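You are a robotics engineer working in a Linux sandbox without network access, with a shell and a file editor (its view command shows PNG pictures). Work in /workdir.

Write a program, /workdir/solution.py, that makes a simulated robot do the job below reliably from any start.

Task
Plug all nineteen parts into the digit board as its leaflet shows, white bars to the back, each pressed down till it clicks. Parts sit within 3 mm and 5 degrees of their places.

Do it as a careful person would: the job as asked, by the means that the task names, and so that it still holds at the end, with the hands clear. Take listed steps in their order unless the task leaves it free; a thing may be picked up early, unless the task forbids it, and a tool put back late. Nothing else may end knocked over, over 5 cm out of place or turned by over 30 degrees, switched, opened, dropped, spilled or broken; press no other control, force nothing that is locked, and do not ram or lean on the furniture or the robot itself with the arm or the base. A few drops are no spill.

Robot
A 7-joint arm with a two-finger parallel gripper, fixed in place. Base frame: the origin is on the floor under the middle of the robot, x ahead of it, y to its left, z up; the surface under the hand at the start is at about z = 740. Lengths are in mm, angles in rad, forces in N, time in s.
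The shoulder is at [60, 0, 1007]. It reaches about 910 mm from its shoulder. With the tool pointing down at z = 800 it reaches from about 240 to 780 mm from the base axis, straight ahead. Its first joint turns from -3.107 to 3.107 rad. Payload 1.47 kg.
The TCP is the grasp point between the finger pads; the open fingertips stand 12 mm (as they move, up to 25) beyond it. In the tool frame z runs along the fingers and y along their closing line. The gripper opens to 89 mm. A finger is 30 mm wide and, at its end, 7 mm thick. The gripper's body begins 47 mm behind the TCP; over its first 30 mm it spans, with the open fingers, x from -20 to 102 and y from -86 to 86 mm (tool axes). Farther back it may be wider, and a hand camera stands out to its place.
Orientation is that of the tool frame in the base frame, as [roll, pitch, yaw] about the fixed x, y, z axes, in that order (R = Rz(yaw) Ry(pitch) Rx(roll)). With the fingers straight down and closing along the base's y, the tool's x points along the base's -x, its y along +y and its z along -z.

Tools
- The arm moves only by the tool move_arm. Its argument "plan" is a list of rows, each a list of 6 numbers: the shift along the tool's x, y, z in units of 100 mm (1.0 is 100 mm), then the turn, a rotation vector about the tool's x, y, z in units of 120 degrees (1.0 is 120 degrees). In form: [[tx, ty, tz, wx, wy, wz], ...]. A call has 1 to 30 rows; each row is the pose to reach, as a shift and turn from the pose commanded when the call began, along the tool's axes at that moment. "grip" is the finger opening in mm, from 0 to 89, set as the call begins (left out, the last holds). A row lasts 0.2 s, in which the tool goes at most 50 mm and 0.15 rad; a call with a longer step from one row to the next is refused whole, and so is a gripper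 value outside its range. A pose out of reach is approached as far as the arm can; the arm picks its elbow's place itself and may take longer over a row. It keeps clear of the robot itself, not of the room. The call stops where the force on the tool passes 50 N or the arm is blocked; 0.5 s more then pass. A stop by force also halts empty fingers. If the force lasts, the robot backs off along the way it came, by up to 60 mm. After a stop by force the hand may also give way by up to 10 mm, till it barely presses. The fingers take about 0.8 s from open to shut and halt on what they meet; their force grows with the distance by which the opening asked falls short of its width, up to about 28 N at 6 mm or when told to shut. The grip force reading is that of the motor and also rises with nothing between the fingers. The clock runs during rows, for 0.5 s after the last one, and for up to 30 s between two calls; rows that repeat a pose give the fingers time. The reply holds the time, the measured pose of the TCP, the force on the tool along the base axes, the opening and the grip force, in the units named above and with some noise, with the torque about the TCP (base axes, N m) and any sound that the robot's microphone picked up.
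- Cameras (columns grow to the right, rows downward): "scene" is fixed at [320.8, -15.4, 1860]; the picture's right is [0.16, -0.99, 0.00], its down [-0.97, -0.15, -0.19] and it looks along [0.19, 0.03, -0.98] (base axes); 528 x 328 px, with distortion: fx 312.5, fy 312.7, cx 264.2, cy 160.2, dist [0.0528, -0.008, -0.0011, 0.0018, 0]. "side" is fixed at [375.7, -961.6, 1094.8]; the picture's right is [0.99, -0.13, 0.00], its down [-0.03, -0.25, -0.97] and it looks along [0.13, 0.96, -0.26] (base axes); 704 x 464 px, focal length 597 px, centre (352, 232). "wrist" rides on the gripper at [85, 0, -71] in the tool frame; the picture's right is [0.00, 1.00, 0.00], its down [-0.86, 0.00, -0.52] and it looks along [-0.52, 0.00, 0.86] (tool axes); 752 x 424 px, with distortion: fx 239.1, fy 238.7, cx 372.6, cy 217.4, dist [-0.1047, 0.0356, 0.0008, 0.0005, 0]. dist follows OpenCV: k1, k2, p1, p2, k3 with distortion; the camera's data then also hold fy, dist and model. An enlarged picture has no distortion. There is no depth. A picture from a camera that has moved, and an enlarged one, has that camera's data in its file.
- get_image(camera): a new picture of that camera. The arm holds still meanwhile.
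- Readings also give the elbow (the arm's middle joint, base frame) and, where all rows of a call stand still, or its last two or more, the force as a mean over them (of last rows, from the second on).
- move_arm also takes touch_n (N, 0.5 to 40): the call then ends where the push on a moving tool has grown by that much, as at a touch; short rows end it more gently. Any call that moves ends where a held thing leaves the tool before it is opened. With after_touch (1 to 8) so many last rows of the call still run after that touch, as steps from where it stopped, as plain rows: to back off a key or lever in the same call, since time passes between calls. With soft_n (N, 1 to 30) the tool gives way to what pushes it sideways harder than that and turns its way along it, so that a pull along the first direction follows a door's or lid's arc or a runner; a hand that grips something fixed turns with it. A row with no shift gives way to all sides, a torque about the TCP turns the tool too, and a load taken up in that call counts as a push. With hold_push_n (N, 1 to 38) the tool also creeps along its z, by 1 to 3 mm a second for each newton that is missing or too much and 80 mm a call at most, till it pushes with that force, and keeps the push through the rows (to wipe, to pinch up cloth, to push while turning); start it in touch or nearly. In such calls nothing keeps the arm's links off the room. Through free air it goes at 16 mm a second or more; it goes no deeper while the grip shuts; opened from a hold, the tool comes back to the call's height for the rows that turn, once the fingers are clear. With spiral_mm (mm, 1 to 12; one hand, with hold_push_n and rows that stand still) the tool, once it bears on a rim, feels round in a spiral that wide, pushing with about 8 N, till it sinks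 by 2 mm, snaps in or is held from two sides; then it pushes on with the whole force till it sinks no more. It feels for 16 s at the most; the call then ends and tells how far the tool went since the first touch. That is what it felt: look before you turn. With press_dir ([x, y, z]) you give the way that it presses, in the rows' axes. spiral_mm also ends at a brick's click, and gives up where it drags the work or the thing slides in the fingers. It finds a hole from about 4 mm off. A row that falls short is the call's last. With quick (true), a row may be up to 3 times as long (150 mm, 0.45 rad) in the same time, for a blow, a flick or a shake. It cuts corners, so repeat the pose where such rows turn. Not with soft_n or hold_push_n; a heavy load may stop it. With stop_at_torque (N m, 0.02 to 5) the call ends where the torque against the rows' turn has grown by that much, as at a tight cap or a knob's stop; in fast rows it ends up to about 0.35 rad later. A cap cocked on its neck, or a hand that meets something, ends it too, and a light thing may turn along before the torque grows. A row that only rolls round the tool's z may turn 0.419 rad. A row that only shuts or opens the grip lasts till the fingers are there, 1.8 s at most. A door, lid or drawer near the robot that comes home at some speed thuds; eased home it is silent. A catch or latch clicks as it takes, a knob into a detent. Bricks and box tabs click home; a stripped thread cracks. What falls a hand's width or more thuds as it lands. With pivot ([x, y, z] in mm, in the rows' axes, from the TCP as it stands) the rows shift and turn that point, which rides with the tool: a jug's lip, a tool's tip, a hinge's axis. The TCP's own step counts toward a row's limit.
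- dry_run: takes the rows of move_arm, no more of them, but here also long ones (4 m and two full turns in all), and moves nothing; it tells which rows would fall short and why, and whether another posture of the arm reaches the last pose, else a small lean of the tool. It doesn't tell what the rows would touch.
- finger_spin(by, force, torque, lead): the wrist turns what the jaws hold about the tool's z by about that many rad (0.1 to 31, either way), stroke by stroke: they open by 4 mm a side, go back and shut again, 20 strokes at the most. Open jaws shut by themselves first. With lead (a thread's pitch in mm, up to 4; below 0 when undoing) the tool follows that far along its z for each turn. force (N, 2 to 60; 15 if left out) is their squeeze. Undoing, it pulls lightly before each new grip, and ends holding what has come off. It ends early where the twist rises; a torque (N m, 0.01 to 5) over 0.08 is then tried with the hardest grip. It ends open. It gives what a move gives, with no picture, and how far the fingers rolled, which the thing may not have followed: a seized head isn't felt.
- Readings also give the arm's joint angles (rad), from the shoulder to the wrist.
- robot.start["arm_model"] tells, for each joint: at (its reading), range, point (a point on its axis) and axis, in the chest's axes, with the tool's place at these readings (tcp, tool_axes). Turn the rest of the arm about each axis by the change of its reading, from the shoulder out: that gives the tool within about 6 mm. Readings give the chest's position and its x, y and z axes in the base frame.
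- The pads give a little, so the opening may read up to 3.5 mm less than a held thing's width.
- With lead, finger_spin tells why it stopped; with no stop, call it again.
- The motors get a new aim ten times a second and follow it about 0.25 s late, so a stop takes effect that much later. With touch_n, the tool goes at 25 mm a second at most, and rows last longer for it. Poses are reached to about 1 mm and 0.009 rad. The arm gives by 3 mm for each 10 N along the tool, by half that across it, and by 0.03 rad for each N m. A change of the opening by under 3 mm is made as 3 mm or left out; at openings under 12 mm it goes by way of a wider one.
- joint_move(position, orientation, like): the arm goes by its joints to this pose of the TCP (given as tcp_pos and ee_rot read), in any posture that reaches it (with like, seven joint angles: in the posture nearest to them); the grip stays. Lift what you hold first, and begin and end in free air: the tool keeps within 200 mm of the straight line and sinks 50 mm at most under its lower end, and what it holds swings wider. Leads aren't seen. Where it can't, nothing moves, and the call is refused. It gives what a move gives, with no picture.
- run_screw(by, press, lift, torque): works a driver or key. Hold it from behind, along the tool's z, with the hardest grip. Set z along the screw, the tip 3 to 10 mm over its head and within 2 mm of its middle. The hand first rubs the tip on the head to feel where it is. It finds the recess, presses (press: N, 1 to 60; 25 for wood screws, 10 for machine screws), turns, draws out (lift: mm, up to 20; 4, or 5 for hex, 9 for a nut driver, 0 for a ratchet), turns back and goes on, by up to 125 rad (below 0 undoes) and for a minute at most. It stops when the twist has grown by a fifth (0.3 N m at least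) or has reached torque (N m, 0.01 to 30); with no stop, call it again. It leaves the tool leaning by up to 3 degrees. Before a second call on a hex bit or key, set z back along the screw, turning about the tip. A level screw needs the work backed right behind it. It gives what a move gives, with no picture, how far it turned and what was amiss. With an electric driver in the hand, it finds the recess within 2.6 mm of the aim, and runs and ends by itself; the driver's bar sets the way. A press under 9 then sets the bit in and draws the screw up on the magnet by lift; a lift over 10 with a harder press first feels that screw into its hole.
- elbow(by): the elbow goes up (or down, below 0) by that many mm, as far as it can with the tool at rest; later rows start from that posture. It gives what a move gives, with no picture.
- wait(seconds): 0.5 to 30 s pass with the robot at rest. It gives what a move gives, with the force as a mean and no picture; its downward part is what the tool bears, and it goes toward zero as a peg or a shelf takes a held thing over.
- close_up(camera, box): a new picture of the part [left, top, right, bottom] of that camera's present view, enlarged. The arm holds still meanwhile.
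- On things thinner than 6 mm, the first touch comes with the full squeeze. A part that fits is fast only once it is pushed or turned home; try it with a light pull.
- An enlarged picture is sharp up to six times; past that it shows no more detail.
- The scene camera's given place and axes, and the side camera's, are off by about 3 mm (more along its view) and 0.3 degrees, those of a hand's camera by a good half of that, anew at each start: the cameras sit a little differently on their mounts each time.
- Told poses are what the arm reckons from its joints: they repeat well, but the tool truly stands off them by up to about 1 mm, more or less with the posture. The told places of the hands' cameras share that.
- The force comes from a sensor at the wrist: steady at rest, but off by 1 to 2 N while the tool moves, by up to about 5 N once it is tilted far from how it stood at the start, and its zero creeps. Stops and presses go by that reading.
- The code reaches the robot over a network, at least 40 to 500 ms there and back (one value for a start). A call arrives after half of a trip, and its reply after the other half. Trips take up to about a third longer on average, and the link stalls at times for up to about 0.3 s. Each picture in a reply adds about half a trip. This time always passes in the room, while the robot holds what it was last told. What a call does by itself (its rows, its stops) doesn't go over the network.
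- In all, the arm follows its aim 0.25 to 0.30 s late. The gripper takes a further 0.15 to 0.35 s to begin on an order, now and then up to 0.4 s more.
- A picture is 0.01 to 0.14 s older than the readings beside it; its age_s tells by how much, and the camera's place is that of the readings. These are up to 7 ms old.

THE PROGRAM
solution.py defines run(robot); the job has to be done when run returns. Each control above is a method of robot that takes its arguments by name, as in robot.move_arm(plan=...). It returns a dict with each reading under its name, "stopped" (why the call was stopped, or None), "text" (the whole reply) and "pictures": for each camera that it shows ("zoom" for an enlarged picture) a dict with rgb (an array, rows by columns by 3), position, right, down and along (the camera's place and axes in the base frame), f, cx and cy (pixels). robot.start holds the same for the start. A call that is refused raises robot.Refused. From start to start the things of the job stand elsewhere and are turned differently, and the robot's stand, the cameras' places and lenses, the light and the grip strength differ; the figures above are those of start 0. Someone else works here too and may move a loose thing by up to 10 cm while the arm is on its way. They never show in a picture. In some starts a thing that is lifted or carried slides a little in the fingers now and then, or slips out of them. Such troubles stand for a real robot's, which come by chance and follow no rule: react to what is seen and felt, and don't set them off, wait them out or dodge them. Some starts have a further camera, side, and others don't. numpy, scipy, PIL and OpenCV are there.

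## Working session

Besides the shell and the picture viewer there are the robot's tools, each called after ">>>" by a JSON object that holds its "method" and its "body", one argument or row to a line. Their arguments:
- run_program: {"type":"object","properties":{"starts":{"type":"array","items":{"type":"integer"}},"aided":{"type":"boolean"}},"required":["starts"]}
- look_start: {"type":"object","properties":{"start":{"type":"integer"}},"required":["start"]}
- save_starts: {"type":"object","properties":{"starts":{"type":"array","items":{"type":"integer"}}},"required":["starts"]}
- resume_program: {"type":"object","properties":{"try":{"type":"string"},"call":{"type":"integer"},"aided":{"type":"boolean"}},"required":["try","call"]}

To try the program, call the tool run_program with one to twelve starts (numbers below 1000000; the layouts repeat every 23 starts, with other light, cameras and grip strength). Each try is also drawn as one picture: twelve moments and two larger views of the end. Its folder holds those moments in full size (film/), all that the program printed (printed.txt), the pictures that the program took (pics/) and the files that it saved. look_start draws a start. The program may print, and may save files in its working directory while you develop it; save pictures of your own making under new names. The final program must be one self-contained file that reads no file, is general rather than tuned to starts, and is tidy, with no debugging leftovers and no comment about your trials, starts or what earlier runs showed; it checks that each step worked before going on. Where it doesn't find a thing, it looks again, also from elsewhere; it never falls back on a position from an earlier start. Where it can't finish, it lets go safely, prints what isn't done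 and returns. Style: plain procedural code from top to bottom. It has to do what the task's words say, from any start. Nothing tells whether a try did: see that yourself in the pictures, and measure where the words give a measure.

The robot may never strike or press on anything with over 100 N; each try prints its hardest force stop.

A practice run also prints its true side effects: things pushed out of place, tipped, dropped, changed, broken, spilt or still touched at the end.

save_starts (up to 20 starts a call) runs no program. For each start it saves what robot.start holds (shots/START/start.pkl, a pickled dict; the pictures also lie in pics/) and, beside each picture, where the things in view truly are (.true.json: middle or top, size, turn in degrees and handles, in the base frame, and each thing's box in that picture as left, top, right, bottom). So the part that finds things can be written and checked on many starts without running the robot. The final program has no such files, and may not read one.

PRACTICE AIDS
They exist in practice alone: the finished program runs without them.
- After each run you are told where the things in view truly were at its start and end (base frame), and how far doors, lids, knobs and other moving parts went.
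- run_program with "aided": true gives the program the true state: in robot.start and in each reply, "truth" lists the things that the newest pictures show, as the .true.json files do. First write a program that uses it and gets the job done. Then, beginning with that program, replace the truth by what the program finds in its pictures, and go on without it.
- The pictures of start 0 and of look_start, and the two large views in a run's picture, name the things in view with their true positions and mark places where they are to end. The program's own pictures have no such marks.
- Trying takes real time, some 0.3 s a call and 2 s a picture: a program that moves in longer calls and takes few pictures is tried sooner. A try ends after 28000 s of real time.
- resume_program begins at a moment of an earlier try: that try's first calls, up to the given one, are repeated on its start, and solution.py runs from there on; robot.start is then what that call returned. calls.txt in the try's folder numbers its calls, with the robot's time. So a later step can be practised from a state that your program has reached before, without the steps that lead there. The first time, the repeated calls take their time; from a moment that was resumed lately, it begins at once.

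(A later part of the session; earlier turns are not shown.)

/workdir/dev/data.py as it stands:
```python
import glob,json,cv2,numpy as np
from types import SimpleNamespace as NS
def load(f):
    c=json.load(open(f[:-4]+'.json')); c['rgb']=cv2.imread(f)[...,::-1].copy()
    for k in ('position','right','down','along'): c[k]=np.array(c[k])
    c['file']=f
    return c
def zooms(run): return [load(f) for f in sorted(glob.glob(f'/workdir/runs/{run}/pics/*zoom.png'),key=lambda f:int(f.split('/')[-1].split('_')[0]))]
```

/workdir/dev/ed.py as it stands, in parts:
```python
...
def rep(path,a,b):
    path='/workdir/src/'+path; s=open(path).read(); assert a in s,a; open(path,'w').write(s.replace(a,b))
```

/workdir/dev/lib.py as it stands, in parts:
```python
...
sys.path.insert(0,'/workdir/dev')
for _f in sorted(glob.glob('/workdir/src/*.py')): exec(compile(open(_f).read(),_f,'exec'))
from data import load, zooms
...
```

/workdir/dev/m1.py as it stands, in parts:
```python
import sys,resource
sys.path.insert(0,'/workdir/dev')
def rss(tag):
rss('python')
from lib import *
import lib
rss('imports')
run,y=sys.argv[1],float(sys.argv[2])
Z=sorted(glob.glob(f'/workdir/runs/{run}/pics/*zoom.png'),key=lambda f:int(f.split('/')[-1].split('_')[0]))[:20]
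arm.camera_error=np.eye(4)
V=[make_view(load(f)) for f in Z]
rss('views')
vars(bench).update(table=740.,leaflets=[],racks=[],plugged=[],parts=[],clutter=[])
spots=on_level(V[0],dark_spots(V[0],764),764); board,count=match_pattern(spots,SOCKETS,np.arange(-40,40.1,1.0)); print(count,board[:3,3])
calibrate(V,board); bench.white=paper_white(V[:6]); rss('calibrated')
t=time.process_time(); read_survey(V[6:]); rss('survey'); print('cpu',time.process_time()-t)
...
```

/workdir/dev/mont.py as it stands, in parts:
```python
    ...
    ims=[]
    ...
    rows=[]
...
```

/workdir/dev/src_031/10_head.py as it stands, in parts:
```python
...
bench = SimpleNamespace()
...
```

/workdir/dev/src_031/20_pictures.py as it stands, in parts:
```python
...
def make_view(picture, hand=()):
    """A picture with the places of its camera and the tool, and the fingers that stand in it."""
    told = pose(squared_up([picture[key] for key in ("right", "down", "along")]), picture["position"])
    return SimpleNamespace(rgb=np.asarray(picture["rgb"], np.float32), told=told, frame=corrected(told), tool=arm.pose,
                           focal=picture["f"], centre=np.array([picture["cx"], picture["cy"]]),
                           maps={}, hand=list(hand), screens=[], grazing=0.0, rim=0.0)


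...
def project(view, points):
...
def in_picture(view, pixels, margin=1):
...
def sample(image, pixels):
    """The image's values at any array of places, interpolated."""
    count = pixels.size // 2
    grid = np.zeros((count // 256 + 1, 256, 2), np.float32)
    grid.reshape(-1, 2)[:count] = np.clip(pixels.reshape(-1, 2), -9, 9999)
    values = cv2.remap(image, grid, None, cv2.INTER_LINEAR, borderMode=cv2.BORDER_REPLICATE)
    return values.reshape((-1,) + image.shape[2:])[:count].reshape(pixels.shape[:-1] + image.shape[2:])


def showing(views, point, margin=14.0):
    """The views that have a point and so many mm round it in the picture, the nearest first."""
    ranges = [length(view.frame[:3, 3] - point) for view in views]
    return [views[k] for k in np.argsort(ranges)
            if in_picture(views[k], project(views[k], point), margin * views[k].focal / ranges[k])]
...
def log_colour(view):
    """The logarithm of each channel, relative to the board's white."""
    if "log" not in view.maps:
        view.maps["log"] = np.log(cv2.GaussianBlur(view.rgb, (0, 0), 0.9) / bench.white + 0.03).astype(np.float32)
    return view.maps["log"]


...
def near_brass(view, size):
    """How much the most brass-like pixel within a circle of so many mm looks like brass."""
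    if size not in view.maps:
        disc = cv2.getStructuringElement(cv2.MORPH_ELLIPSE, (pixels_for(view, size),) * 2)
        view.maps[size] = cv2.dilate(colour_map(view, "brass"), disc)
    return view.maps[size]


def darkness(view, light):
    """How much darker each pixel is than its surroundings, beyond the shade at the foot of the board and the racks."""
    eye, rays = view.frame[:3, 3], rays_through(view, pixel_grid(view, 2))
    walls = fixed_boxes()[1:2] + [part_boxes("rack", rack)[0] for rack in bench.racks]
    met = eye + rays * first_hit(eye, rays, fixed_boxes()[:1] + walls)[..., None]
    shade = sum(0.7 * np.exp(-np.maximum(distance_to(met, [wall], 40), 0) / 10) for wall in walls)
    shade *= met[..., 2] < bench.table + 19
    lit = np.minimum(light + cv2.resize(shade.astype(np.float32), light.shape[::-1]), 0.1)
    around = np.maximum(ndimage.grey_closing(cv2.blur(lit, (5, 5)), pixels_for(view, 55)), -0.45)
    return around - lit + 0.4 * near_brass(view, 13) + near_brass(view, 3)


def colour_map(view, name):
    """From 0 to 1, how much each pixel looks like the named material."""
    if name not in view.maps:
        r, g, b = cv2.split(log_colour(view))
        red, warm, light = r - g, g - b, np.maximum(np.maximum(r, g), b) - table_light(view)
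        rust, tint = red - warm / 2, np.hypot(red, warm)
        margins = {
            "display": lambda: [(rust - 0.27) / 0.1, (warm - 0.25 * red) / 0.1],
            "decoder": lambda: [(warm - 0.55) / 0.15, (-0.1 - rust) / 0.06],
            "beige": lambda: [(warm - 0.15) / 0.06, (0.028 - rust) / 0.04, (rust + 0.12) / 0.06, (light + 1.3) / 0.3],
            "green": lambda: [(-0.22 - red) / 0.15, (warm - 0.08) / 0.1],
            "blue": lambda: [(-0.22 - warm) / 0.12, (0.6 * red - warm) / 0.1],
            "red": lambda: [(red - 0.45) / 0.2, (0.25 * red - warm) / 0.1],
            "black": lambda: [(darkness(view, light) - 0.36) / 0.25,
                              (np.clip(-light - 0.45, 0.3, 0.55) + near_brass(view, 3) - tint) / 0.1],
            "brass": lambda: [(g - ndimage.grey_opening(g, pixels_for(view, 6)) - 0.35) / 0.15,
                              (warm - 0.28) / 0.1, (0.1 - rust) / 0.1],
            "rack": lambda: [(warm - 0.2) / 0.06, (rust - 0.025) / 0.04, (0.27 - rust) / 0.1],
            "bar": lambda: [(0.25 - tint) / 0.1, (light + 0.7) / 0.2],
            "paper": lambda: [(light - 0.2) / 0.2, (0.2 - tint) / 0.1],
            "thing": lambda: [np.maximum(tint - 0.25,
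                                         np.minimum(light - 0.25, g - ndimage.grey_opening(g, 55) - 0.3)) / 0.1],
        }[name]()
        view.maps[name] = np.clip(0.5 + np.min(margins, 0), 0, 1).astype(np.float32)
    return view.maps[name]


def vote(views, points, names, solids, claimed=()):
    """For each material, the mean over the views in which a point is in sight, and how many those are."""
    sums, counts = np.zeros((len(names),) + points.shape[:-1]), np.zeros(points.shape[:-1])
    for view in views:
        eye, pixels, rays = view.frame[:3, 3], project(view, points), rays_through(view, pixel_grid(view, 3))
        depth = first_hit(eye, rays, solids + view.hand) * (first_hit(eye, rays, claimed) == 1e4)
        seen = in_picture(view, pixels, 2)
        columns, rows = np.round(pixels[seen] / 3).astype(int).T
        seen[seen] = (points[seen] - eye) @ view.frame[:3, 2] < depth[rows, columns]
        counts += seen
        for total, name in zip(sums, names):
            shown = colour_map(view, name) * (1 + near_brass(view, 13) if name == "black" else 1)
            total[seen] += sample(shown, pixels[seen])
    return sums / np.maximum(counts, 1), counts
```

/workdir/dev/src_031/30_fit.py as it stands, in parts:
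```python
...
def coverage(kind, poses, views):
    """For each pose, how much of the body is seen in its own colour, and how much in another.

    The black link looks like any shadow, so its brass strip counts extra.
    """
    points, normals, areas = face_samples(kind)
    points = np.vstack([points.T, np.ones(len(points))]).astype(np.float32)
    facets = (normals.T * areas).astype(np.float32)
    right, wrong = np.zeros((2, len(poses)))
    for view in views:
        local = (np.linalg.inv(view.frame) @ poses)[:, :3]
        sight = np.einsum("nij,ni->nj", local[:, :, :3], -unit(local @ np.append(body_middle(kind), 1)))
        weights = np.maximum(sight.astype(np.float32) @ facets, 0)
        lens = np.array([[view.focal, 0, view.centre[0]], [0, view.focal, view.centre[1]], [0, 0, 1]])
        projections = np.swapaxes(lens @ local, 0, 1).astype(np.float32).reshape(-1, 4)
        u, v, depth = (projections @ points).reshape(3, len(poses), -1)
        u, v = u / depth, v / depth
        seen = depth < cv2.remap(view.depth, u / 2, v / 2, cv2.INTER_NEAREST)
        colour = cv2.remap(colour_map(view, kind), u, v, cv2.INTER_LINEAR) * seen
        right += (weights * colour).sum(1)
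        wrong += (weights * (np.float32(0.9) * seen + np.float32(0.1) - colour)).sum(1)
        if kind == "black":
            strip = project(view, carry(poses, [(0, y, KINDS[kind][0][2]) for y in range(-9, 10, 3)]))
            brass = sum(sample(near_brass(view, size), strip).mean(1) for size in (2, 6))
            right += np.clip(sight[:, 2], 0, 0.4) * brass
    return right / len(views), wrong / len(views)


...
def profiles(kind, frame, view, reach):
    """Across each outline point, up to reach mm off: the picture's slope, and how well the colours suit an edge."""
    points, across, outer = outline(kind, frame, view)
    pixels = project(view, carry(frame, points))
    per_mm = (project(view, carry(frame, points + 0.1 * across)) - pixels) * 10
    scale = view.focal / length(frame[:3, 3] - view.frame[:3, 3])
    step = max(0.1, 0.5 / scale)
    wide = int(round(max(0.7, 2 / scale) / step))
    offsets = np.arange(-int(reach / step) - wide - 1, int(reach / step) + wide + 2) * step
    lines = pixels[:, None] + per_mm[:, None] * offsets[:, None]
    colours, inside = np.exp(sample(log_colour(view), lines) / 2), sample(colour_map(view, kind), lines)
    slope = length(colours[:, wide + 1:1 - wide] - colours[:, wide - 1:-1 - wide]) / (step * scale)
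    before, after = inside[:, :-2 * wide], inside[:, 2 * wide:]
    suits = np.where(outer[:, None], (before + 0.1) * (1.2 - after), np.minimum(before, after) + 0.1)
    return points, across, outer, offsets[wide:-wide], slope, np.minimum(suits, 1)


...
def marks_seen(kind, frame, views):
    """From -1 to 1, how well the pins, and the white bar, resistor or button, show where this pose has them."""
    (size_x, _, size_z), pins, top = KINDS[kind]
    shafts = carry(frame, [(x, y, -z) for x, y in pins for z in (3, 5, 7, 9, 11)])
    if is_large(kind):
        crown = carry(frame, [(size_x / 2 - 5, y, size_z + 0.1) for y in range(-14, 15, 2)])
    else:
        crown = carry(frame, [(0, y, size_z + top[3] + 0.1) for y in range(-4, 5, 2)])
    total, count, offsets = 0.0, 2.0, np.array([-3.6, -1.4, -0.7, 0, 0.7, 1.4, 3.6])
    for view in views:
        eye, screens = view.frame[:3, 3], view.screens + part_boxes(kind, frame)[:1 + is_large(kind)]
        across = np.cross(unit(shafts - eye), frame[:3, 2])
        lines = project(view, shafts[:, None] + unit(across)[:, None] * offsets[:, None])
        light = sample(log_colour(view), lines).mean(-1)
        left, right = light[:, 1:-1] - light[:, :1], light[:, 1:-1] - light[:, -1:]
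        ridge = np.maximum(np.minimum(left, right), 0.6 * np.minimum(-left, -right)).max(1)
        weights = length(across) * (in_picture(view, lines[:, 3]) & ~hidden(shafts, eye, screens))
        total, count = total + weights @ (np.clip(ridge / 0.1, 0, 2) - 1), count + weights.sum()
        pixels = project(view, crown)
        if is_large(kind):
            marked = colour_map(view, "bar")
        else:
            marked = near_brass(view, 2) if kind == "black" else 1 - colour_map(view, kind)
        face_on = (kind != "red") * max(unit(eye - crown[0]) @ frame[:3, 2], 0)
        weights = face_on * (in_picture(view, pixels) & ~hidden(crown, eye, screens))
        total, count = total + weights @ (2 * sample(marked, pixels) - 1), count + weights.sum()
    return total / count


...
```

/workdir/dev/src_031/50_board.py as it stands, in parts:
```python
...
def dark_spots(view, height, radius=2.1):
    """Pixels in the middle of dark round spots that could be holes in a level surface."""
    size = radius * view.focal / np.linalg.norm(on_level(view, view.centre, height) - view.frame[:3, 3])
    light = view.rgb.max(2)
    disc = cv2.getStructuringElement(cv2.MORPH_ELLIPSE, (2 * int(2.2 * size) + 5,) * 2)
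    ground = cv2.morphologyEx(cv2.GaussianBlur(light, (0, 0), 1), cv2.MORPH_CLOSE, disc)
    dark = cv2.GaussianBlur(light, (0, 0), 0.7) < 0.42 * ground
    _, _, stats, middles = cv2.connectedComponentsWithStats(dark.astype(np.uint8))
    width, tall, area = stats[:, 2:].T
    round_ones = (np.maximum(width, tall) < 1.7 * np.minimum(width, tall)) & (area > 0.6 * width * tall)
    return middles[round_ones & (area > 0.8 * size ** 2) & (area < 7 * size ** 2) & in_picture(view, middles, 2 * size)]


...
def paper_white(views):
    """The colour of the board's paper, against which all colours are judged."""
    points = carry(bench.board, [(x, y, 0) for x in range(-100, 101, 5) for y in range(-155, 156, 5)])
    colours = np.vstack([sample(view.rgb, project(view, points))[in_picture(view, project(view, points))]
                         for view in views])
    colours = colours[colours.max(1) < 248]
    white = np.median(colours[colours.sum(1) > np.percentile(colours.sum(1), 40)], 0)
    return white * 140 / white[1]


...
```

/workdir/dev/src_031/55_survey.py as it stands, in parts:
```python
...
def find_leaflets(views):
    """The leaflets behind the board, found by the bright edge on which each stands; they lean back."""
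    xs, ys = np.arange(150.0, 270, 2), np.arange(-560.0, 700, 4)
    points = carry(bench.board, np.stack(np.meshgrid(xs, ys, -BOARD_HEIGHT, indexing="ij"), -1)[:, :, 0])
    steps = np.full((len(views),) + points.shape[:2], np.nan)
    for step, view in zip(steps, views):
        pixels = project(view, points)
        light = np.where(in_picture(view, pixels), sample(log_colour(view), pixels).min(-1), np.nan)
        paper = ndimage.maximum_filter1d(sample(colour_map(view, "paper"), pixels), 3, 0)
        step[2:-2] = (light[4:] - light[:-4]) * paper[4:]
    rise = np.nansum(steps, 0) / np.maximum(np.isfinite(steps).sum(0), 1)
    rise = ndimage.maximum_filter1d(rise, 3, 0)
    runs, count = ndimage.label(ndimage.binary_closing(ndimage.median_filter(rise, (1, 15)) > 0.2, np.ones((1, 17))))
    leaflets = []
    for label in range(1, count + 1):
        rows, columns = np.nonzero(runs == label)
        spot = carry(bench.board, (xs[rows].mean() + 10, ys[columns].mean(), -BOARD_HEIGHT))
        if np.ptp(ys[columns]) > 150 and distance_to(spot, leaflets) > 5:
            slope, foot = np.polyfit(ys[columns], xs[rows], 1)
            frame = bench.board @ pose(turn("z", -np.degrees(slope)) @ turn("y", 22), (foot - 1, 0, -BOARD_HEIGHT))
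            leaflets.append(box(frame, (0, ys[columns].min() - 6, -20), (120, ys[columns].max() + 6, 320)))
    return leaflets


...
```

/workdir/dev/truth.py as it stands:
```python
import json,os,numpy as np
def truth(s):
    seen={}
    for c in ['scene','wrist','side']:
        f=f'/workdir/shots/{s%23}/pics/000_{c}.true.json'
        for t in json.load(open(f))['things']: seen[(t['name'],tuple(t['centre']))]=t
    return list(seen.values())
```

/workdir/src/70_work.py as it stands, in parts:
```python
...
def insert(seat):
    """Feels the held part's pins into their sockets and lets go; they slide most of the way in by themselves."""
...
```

```bash
cd /workdir && sed -n 1,345p src/70_work.py
```

```text
# ---------------------------------------------------------------- handling a part

def forget(part):
    bench.parts = [other for other in bench.parts if other is not part]


def close_in(part, tool, angles, width):
    """Brings the hand just above a pose at a part, and takes a last look that the part is still there."""
    part.failures.append(tool)
    set_grip(width)
    travel(shifted(tool, 30 * approach(tool)), angles)
    views = facing([photograph(part.middle, 125)], part.middle, fixed_boxes() + loose_boxes(part), margin=0)
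    fill, visible = agreement(part.kind, part.frame, views) if views else (1, 0)
    if visible > 0.3 and fill + edge_support(part.kind, part.frame, views) < 0.6 and len(part.failures) < 5:
        raise Setback("the part isn't where it was")


def pick_up(part, grasp):
    close_in(part, grasp.tool, grasp.angles, grasp.opening)
    glide(grasp.tool, 4, touch_n=4)
    if length(arm.pose[:3, 3] - grasp.tool[:3, 3]) > 3:
        raise Setback("the fingers met something on the way down")
    set_grip(grasp.least - 9)
    if not grasp.least - 3 <= arm.width <= grasp.width + 3:
        set_grip(max(grasp.opening, arm.width + 6))
        raise Setback("the fingers didn't close on the part as planned")
    frame = np.linalg.inv(arm.pose) @ part.frame
    frame = pose(grasp.held[:3, :3], (frame[0, 3], grasp.held[1, 3], frame[2, 3]))
    arm.held = SimpleNamespace(kind=part.kind, frame=frame, width=arm.width, least=grasp.least, failures=part.failures)
    forget(part)
    rise(12)


def drag(part, plan):
    """Presses the shut fingertips lightly on a part and draws it along the table."""
    close_in(part, plan.tool, plan.angles, 0)
    glide(shifted(plan.tool, 8 * UP), 5, touch_n=4)
    if not glide(shifted(plan.tool, -4 * UP), 1.5, touch_n=2.5) or arm.pose[2, 3] > plan.tool[2, 3] + 5:
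        raise Setback("the fingertips didn't come down on the part")
    start = arm.pose
    glide(shifted(start, plan.way), 4, hold_push_n=4, press_dir=(-start[2, :3]).tolist())
    part.frame = shifted(part.frame, (arm.pose - start)[:3, 3] * (1, 1, 0))
    part.middle = carry(part.frame, body_middle(part.kind))
    rise(12)


def fit_held(view):
    """How the held part sits between the pads, and a grade for that.

    Faces seen at a grazing angle mirror the board and are left out; with only one in full view, the tilt
    is taken as known.
    """
    kind, middle = arm.held.kind, body_middle(arm.held.kind)
    frame = arm.pose @ shifted(arm.held.frame, carry(arm.held.frame, middle) * (0, -1, 0))
    view.hand, view.grazing, view.rim = [], 0.2, 0.03 if kind in LINKS else 0.3
    views = facing([view], carry(frame, middle), [], margin=-30)
    sight, closing = unit(carry(np.linalg.inv(frame), view.frame[:3, 3]) - middle), arm.held.frame[1, :3]
    along, between = np.outer(sight, sight), np.outer(closing, closing)
    tilting = 2e-4 * (abs(sight).max() < 0.96 and not is_large(kind))
    slack = block_diag(4 * np.eye(3) - 3.6 * along - 3.7 * between, 1e-3 * along + 1e-5 * np.eye(3) + tilting * between)
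    options = []
    for depth, reach in ((0, 0), (0, 12), (-3, 12), (3, 12)):
        slides = np.outer(np.linspace(-reach, reach, 49), np.cross(sight, closing))
        starts = frame @ pose(position=depth * sight + slides)
        fit = refine(kind, starts[np.subtract(*coverage(kind, starts, views)).argmax()], views, slack)
        grade = edge_support(kind, fit, views) + agreement(kind, fit, views)[0]
        options.append((grade - 0.035 * abs(depth) - 0.015 * length(carry(fit, middle) - carry(frame, middle)), fit))
    quality, fit = max(options, key=lambda option: option[0])
    return np.linalg.inv(arm.pose) @ fit, quality


def measure_held():
    """Measures the held part's pose anew; gives the picture."""
    held = arm.held
    view = photograph(carry(arm.pose @ held.frame, body_middle(held.kind)), 170 if is_large(held.kind) else 115)
    frame, quality = fit_held(view)
    if quality > 0.8:
        held.frame = frame
    return view


def socket_error(view):
    """How far the sockets in a picture are from where the board's pose has them."""
    sockets, pixels = socket_sightings(view, bench.board, 2.5)
    errors = on_level(view, pixels, bench.board[2, 3]) - carry(bench.board, sockets)
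    return np.median(errors, 0) if len(errors) > 1 else np.zeros(3)


def push_down(force, **options):
    """Bears down with so many newtons for a moment; gives the reply's text."""
    still, down = [[0.0] * 6] * 8, (-arm.aim[2, :3]).tolist()
    return command(arm.robot.move_arm, arm.aim, plan=still, hold_push_n=force, press_dir=down, **options)["text"]


def ease_off(way):
    """Draws the hand back after a push, which may have left the commanded pose deeper than the measured one."""
    rows = np.outer(np.linspace(0.2, 1, 5), np.r_[way @ arm.aim[:3, :3] / 100, 0, 0, 0])
    command(arm.robot.move_arm, shifted(arm.aim, way), plan=rows.tolist())


def let_go():
    """Opens the fingers and draws them back along the part's sides."""
    arm.held = None
    set_grip(arm.width + 10)
    ease_off(38 * approach(arm.aim))


def is_over(frame, seat, tolerance):
    """Whether a part stands upright over its seat, with the pins at least part way in."""
    return (length(frame[:2, 3] - seat[:2, 3]) < tolerance and angle_between(frame, seat) < 3 * tolerance
            and frame[2, 3] - seat[2, 3] < PIN_LENGTH - 2)


def sink_pins(tool, enough):
    """Lowers the tool to a pose, pushing and feeling round where the pins bear on rims; tells whether they sank."""
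    glide(tool, 2.5, touch_n=6)
    level = max(tool[2, 3] + enough, arm.pose[2, 3] - 3.5)
    for search in ({}, {"spiral_mm": 4}):
        if arm.pose[2, 3] > level:
            push_down(8, **search)
    return arm.pose[2, 3] <= level


def insert(seat):
    """Feels the held part's pins into their sockets and lets go; they slide most of the way in by themselves."""
    held, width, hover = arm.held, round(arm.held.width), (PIN_LENGTH + 7) * UP
    bench.tried.append(seat @ np.linalg.inv(held.frame))
    travel(shifted(bench.tried[-1], hover + 20 * UP))
    hand = np.vstack([hand_skin(width + 10, 13), finger_skin(width + 10, 7.5)])
    for _ in range(2):
        goal = shifted(seat, socket_error(measure_held()) + PIN_LEAD * np.cross(arm.aim[:3, 1], UP))
        (tool,), (lift,) = releasing(goal[None], held.frame, width)
        tool = shifted(tool, max(0, 3 - lift) * UP)
        clearance = distance_to(carry(tool, hand), fixed_boxes()).min()
        if lift > 10.5 or tool[2, 2] > -np.cos(np.radians(67)) or clearance < 0:
            raise Setback("the part sits too badly in the fingers")
        if glide(shifted(goal, hover) @ np.linalg.inv(held.frame), 5, touch_n=5):
            bench.stale = True
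            raise Setback("something is in the way on the board")
        if sink_pins(tool, np.clip(8 - lift, 1.2, 5)):
            measure_held()
            if is_over(arm.pose @ held.frame, goal, 4):
                let_go()
                return
        ease_off(25 * UP)
    raise Setback("the pins don't find the sockets")


def press_home(kind, seat, seen):
    """Presses a part down with the fingertips, on either side of its resistor, button or chip, till it clicks.

    A part that was seen standing in its sockets may have clicked before. Fingers that spread let the hand sink lower.
    """
    top = KINDS[kind][0][2] + (KINDS[kind][2][3] if kind == "display" else 0)
    seated = seat @ pose(DOWN, (0, 0, top + finger_tip(20)))
    rise()
    set_grip(20)
    travel(shifted(seated, 15 * UP))
    glide(shifted(seated, -4 * UP), 2, touch_n=2.5)
    home = False
    for force in (25, 34) if -2 < arm.pose[2, 3] - seated[2, 3] < 11 else ():
        heard = push_down(force, soft_n=3)
        clicked, proud = "snap" in heard or "click" in heard, arm.pose[2, 3] - seated[2, 3]
        home = (clicked and -6 < proud < 2.2) or (seen and force > 30 and -3 < proud < 1.5)
        if home:
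            break
    ease_off(50 * UP)
    if not home:
        raise Setback("the part didn't click home")


def set_down():
    """Lowers the held part till it touches, lets go, and notes where it lies."""
    held = arm.held
    drop = carry(arm.aim, moving_points())[:, 2].min() - bench.table
    glide(shifted(arm.aim, -drop * UP), 3, touch_n=3)
    bench.parts.append(new_part(held.kind, arm.pose @ held.frame, SURE, held.failures))
    let_go()


def lay_down(goal):
    """Puts the held part on the free table."""
    (tool,), _ = releasing(goal[None], arm.held.frame, round(arm.held.width))
    travel(shifted(tool, 14 * UP))
    set_down()


def make_safe():
    """After a setback: puts down what the fingers still hold, on the free table if it can, and lifts the hand clear."""
    for attempt in range(6):
        try:
            rise(20)
            held = arm.held
            if not held:
                return
            part = new_part(held.kind, arm.pose @ held.frame, SURE, held.failures + [arm.pose] * attempt)
            grasp = SimpleNamespace(held=held.frame, width=round(held.width), cost=0, pluggable=False)
            move = best_move(part, [grasp], resting_goals(part))
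            if move and attempt < 4:
                lay_down(move.goal)
            else:
                if attempt < 5:
                    travel(pose(DOWN, free_spots(part)[0] + 80 * UP))
                set_down()
        except Setback as setback:
            print(f"While clearing the hand: {setback}.")


# ---------------------------------------------------------------- the job

def next_part(kind):
    """The part to handle next: one that lies on the board, else the likeliest and nearest of the wanted kind."""
    def rank(part):
        return (len(part.failures) / 2 - 3 * over_board(part.middle, -5) - 3 * min(part.quality, SURE)
                + length(part.middle - arm.pose[:3, 3]) / 600)

    strays = [part for part in bench.parts if over_board(part.middle, -5) and len(part.failures) < 6
              and part.quality > (LIKELY if part.kind == "black" else 1.3)]
    return min(strays + [part for part in bench.parts if part.kind == kind], default=None, key=rank)


def advance(part, seats):
    """Takes a part into one of the seats, or at least to where that will be easier; tells whether it is in."""
    move = plan_move(part, seats)
    if move is None or move.grasp.cost > 8 + 2 * len(part.failures):
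        plan = plan_drag(part)
        if plan:
            drag(part, plan)
            return False
    if move is None:
        part.failures.append(np.eye(4))
        raise Setback("no grasp fits")
    pick_up(part, move.grasp)
    if move.plugs:
        insert(move.goal)
    else:
        lay_down(move.goal)
    return move.plugs


def fill_place(kind, seat):
    """Finds a part of this kind, plugs it in and presses it home; tells whether that worked."""
    seats, surveys, bench.tried = seats_of(kind, seat), 0, []
    for _ in range(30):
        try:
            if bench.stale or next_part(kind) is None:
                surveys += 1
                if surveys > 5:
                    break
                survey()
            candidate = next_part(kind)
            part = candidate and inspect(candidate)
            if part is None or part.quality < LIKELY - 0.1:
                forget(part)
                bench.stale = candidate is None or (over_board(candidate.middle, 0) and candidate.quality > LIKELY)
                continue
            seen = part.kind == kind and any(is_over(part.frame, one, 2) for one in seats)
            seen = seen and len(part.failures) % 3 < 2
            if seen or advance(part, seats if part.kind == kind else []):
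                forget(part)
                standing = new_part(kind, seat, SURE, part.failures * seen + [np.eye(4)] * seen)
                bench.parts.append(standing)
                press_home(kind, seat, seen)
                forget(standing)
                bench.plugged.append((kind, seat))
                return True
        except Setback as setback:
            print(f"Trying again with the {kind} part: {setback}.")
            make_safe()
    return False


def check_board():
    """Looks at the board from above, and strikes off the parts that aren't where they were plugged in."""
    set_grip(89)
    views = [view for y in (-80, 80) for view in look(carry(bench.board, (0, y, 0)), 280, 215, from_above)]
    for entry in list(bench.plugged):
        kind, seat = entry
        near = facing(views, carry(seat, body_middle(kind)), [], most=1)
        if near and agreement(kind, seat, near)[0] + edge_support(kind, seat, near) < 0.5:
            bench.plugged, bench.stale = [other for other in bench.plugged if other is not entry], True


def places_left():
    seats = [(kind, bench.board @ pose(position=(x, y, 0))) for kind, x, y in PLACES]
    return [(kind, seat) for kind, seat in seats if not any(np.allclose(seat, frame) for _, frame in bench.plugged)]


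def run(robot):
    vars(bench).update(table=TABLE_GUESS, leaflets=[], racks=[], plugged=[], parts=[], clutter=[], stale=True)
    learn_arm(robot)
    views = find_board()
    if not views:
        print("Not done: the digit board wasn't found, so nothing is plugged in.")
        return
    survey(views)
    for _ in range(2):
        for kind, seat in places_left():
            fill_place(kind, seat)
        check_board()
        if not places_left():
            break
    for kind, seat in places_left():
        print(f"Not done: the {kind} part at {seat[:2, 3].round()}.")
```

```bash
cd /workdir && python3 dev/m1.py 033_start74 0 > /tmp/before74.txt; python3 - <<'EOF'
import sys; sys.path.insert(0,'dev')
from ed import rep
P='20_pictures.py'
rep(P,'SimpleNamespace(rgb=np.asarray(picture["rgb"], np.float32), told','SimpleNamespace(rgb=np.asarray(picture["rgb"], np.uint8), told')
rep(P,'''    return values.reshape((-1,) + image.shape[2:])[:count].reshape(pixels.shape[:-1] + image.shape[2:])
''','''    return values.reshape((-1,) + image.shape[2:])[:count].reshape(pixels.shape[:-1] + image.shape[2:])


def as_share(levels):
    """The levels of a colour map, which is kept in bytes to save memory, on a scale from 0 to 1."""
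    return levels / np.float32(255)
''')
rep(P,'''        view.maps["log"] = np.log(cv2.GaussianBlur(view.rgb, (0, 0), 0.9) / bench.white + 0.03).astype(np.float32)
''','''        smooth = cv2.GaussianBlur(view.rgb.astype(np.float32), (0, 0), 0.9)
        view.maps["log"] = np.log(smooth / bench.white + 0.03).astype(np.float32)
''')
rep(P,'"""How much the most brass-like pixel within a circle of so many mm looks like brass."""','"""A colour map of the most brass-like pixel within a circle of so many mm."""')
rep(P,'around - lit + 0.4 * near_brass(view, 13) + near_brass(view, 3)','around - lit + 0.4 * as_share(near_brass(view, 13)) + as_share(near_brass(view, 3))')
rep(P,'"""From 0 to 1, how much each pixel','"""From 0 to 255, how much each pixel')
rep(P,'0.3, 0.55) + near_brass(view, 3) - tint)','0.3, 0.55) + as_share(near_brass(view, 3)) - tint)')
rep(P,'np.clip(0.5 + np.min(margins, 0), 0, 1).astype(np.float32)','np.round(255 * np.clip(0.5 + np.min(margins, 0), 0, 1)).astype(np.uint8)')
rep(P,'''            shown = colour_map(view, name) * (1 + near_brass(view, 13) if name == "black" else 1)
''','''            shown = as_share(colour_map(view, name)) * (1 + as_share(near_brass(view, 13)) if name == "black" else 1)
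''')
F='30_fit.py'
rep(F,'colour = cv2.remap(colour_map(view, kind), u, v, cv2.INTER_LINEAR) * seen','colour = as_share(cv2.remap(colour_map(view, kind), u, v, cv2.INTER_LINEAR)) * seen')
rep(F,'sum(sample(near_brass(view, size), strip).mean(1) for','sum(as_share(sample(near_brass(view, size), strip)).mean(1) for')
rep(F,'/ 2), sample(colour_map(view, kind), lines)','/ 2), as_share(sample(colour_map(view, kind), lines))')
rep(F,'else 1 - colour_map(view, kind)','else 255 - colour_map(view, kind)')
rep(F,'(2 * sample(marked, pixels) - 1)','(2 * as_share(sample(marked, pixels)) - 1)')
B='50_board.py'
rep(B,'light = view.rgb.max(2)','light = view.rgb.max(2).astype(np.float32)')
rep(B,'''    colours = np.vstack([sample(view.rgb, project(view, points))[in_picture(view, project(view, points))]
                         for view in views])
''','''    places = [project(view, points) for view in views]
    colours = np.vstack([sample(view.rgb.astype(np.float32), pixels)[in_picture(view, pixels)]
                         for view, pixels in zip(views, places)])
''')
rep('55_survey.py','sample(colour_map(view, "paper"), pixels), 3, 0)','as_share(sample(colour_map(view, "paper"), pixels)), 3, 0)')
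EOF
python3 dev/m1.py 033_start74 0 > /tmp/after74.txt; diff -y -W 150 /tmp/before74.txt /tmp/after74.txt | cut -c1-150; awk 'length>120{print FILENAME": "FNR}' src/*.py; cat dev/p9.py | head -40; ls shots | head -30 | tr '\n' ' '; python3 -c "
import pickle,glob
d=pickle.load(open(sorted(glob.glob('shots/*/start.pkl'))[0],'rb')); print({k:(type(v['rgb']),v['rgb'].dtype,v['rgb'].shape) for k,v in d['pictures'].items()})"
```

```text
python                 now 10 MB (anon 3)  peak 10 MB				python                 now 10 MB (anon 3)  peak 10 MB
imports                now 92 MB (anon 44)  peak 92 MB				imports                now 92 MB (anon 44)  peak 92 MB
views                  now 168 MB (anon 117)  peak 169 MB		  |	views                  now 114 MB (anon 63)  peak 114 MB
38.63957056281808 [ 589.81 -134.9   764.  ]					38.63957056281808 [ 589.81 -134.9   764.  ]
calibrated             now 172 MB (anon 117)  peak 177 MB		  |	calibrated             now 121 MB (anon 66)  peak 122 MB
survey                 now 534 MB (anon 475)  peak 534 MB		  |	survey                 now 283 MB (anon 224)  peak 308 MB
cpu 27.069702203							  |	cpu 26.621758713
maps {'log': ((421, 752, 3), 'float32'), 'paper': ((421, 752), 'float3	  |	maps {'log': ((421, 752, 3), 'float32'), 'paper': ((421, 752), 'uint8'
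316.592 75.98208							  |	119.038592 18.99552
display [ 720.7  -515.3   763.79] 2.0941				  |	display [ 720.7  -515.3   763.79] 2.0969
decoder [426.95 198.97 764.3 ] 2.2489						decoder [426.95 198.97 764.3 ] 2.2489
beige [ 414.68 -246.38  747.3 ] 2.0619					  |	beige [ 414.69 -246.38  747.3 ] 2.0531
beige [427.68 -57.5  747.3 ] 2.1277					  |	beige [427.68 -57.5  747.3 ] 2.1475
beige [ 365.76 -164.94  747.3 ] 2.1415					  |	beige [ 365.76 -164.94  747.3 ] 2.1409
beige [ 697.3  -319.28  747.3 ] 2.0639					  |	beige [ 697.28 -319.9   747.3 ] 2.0361
beige [ 309.35 -489.1   747.3 ] 2.0788					  |	beige [ 309.36 -489.11  747.3 ] 2.0594
beige [ 761.89 -370.28  747.29] 2.1257					  |	beige [ 761.9  -370.28  747.29] 2.1328
beige [ 738.6  -270.31  747.3 ] 2.1384					  |	beige [ 738.6 -270.3  747.3] 2.131
green [384.89  84.49 749.3 ] 2.1699					  |	green [384.89  84.49 749.3 ] 2.1914
green [ 818.47 -392.89  749.29] 2.1985					  |	green [ 818.48 -392.9   749.29] 2.2081
green [739.58  16.38 749.29] 2.1775					  |	green [739.58  16.39 749.29] 2.1815
green [736.53 -42.2  749.29] 2.2386					  |	green [736.53 -42.21 749.29] 2.2397
blue [509.28 229.23 747.3 ] 2.1355					  |	blue [509.28 229.23 747.3 ] 2.1357
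blue [627.51 216.47 747.3 ] 2.1228					  |	blue [627.51 216.46 747.3 ] 2.1195
blue [366.53  17.23 747.3 ] 2.2014					  |	blue [366.53  17.23 747.3 ] 2.2024
blue [566.6   39.31 756.36] 2.0479					  |	blue [566.58  39.3  756.37] 2.0438
red [ 410.05 -120.3   746.3 ] 2.132					  |	red [ 410.05 -120.3   746.3 ] 2.1268
black [ 615.63 -487.55  746.29] 2.0728					  |	black [ 615.61 -487.54  746.29] 2.064
black [709.12 -36.01 755.92] 1.2081					  |	black [709.13 -35.89 755.55] 1.2001
black [707.81 -60.69 751.61] 1.0556					  |	black [707.69 -60.18 751.6 ] 1.0562
from lib import *
from multiprocessing import Pool
def lean(t): return round(np.degrees(np.arccos(min(1,-t[2,2]))))
def job(a):
    run,n=a
    s=int(run.split('start')[1])%23
    learn_arm(SimpleNamespace(start=pickle.load(open(f'/workdir/shots/{s}/start.pkl','rb'))))
    d=restore(run,n); bench.tried=[]; part=[p for p in bench.parts if np.allclose(p.frame,d['part'].frame)][0]
    if not d['seats']: return ''
    t0=time.time(); m=plan_move(part,d['seats'])
    if m is None: return f'{run} {n} NONE'
    g=m.grasp
    (tool,),(lift,)=releasing(m.goal[None],g.held,g.width)
    arm.held=SimpleNamespace(kind=part.kind,frame=g.held); arm.width=g.width
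    tg=shifted(m.goal@np.linalg.inv(g.held),41*UP) if m.plugs else shifted(tool,14*UP)
    a,st=reaching(tg[None],moving_points()); fr,pts,_=chain(a)
    return f'{run} {n} {part.kind} {"plug" if m.plugs else "stage"} {m.cost:.1f}({g.cost:.1f}) lean {lean(g.tool)}/{lean(tool)} x{tool[:3,0]} at {tool[:3,3].round()} a{a[0]} st{st[0]:.1f} stretch {length(pts[0,5]-arm.points[1]):.0f} {time.time()-t0:.0f}s'
if __name__=='__main__':
    J=[(r,int(os.path.basename(f)[1:4])) for r in sys.argv[1:] for f in sorted(glob.glob(f'/workdir/runs/{r}/d*_plan.pkl'))]
    with Pool(2) as p:
        for l in p.imap(job,J): print(l,flush=True)
0 1 10 11 12 13 14 15 16 17 18 19 2 20 21 22 3 4 5 6 7 8 9 {'scene': (<class 'numpy.ndarray'>, dtype('uint8'), (328, 528, 3)), 'wrist': (<class 'numpy.ndarray'>, dtype('uint8'), (424, 752, 3)), 'side': (<class 'numpy.ndarray'>, dtype('uint8'), (464, 704, 3))}
```

```bash
cd /workdir && sed "s#/workdir/src/#/workdir/dev/src_031/#" dev/lib.py > dev/lib_old.py && sed 's/from lib import/from lib_old import/; s/^import lib$//' dev/m1.py > dev/m1_old.py && for s in 76 82 86 87 89 90; do python3 dev/m1_old.py 033_start$s 0 > /tmp/b$s.txt & python3 dev/m1.py 033_start$s 0 > /tmp/a$s.txt; wait; done; python3 - <<'EOF'
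import re,numpy as np
def rd(f):
    P=[];pk=''
    for l in open(f):
        m=re.match(r'(\w+) \[(.*)\] ([\d.]+)$',l.strip())
        if m and m[1].isalpha(): P.append((m[1],np.array(m[2].split(),float),float(m[3])))
        if l.startswith('survey'): pk=l.split('peak')[1].strip()
    return P,pk
for s in (76,82,86,87,89,90):
    (B,pb),(A,pa)=rd(f'/tmp/b{s}.txt'),rd(f'/tmp/a{s}.txt')
    Bs=[p for p in B if p[2]>1.6]; As=[p for p in A if p[2]>1.6]
    d=[min([np.linalg.norm(p[1]-q[1]) for q in A if q[0]==p[0]]+[999]) for p in Bs]
    print(s,pb,'->',pa,'likely parts',len(Bs),'->',len(As),'max shift %.2f'%max(d),'mean q %.3f -> %.3f'%(np.mean([p[2] for p in Bs]),np.mean([p[2] for p in As])))
EOF
ls -d runs/*/ | while read d; do n=$(ls $d | grep -c _plan.pkl); [ $n -gt 0 ] && echo -n "$(basename $d):$n "; done | tail -c 600
```

```text
76 533 MB -> 325 MB likely parts 19 -> 19 max shift 0.15 mean q 2.086 -> 2.086
82 529 MB -> 309 MB likely parts 19 -> 19 max shift 0.02 mean q 2.095 -> 2.099
86 536 MB -> 323 MB likely parts 19 -> 19 max shift 0.04 mean q 2.156 -> 2.150
87 535 MB -> 324 MB likely parts 19 -> 19 max shift 0.62 mean q 2.104 -> 2.103
89 533 MB -> 325 MB likely parts 19 -> 19 max shift 1.45 mean q 2.141 -> 2.146
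90 531 MB -> 309 MB likely parts 19 -> 19 max shift 0.68 mean q 2.052 -> 2.051
016_start0:39 017_start17:3 017_start2:2 017_start3:1 017_start9:3 018_start0:67 018_start5:55 018_start6:69 019_start0:4 019_start22:13 019_start5:7 019_start6:4 019_start7:11 023_start13:30 023_start16:37 023_start22:43 023_start5:39 023_start7:53 023_start8:32 024_start13:5 024_start22:4 024_start7:6 024_start8:7 025_start46:54 025_start47:28 025_start48:28 025_start49:28 025_start50:31 025_start52:30 027_start55:26 027_start56:31 027_start57:33 027_start58:24 027_start60:31 027_start69:29 030_start51:33 030_start53:32 030_start54:32 030_start59:27 030_start61:35 030_start64:30 
```

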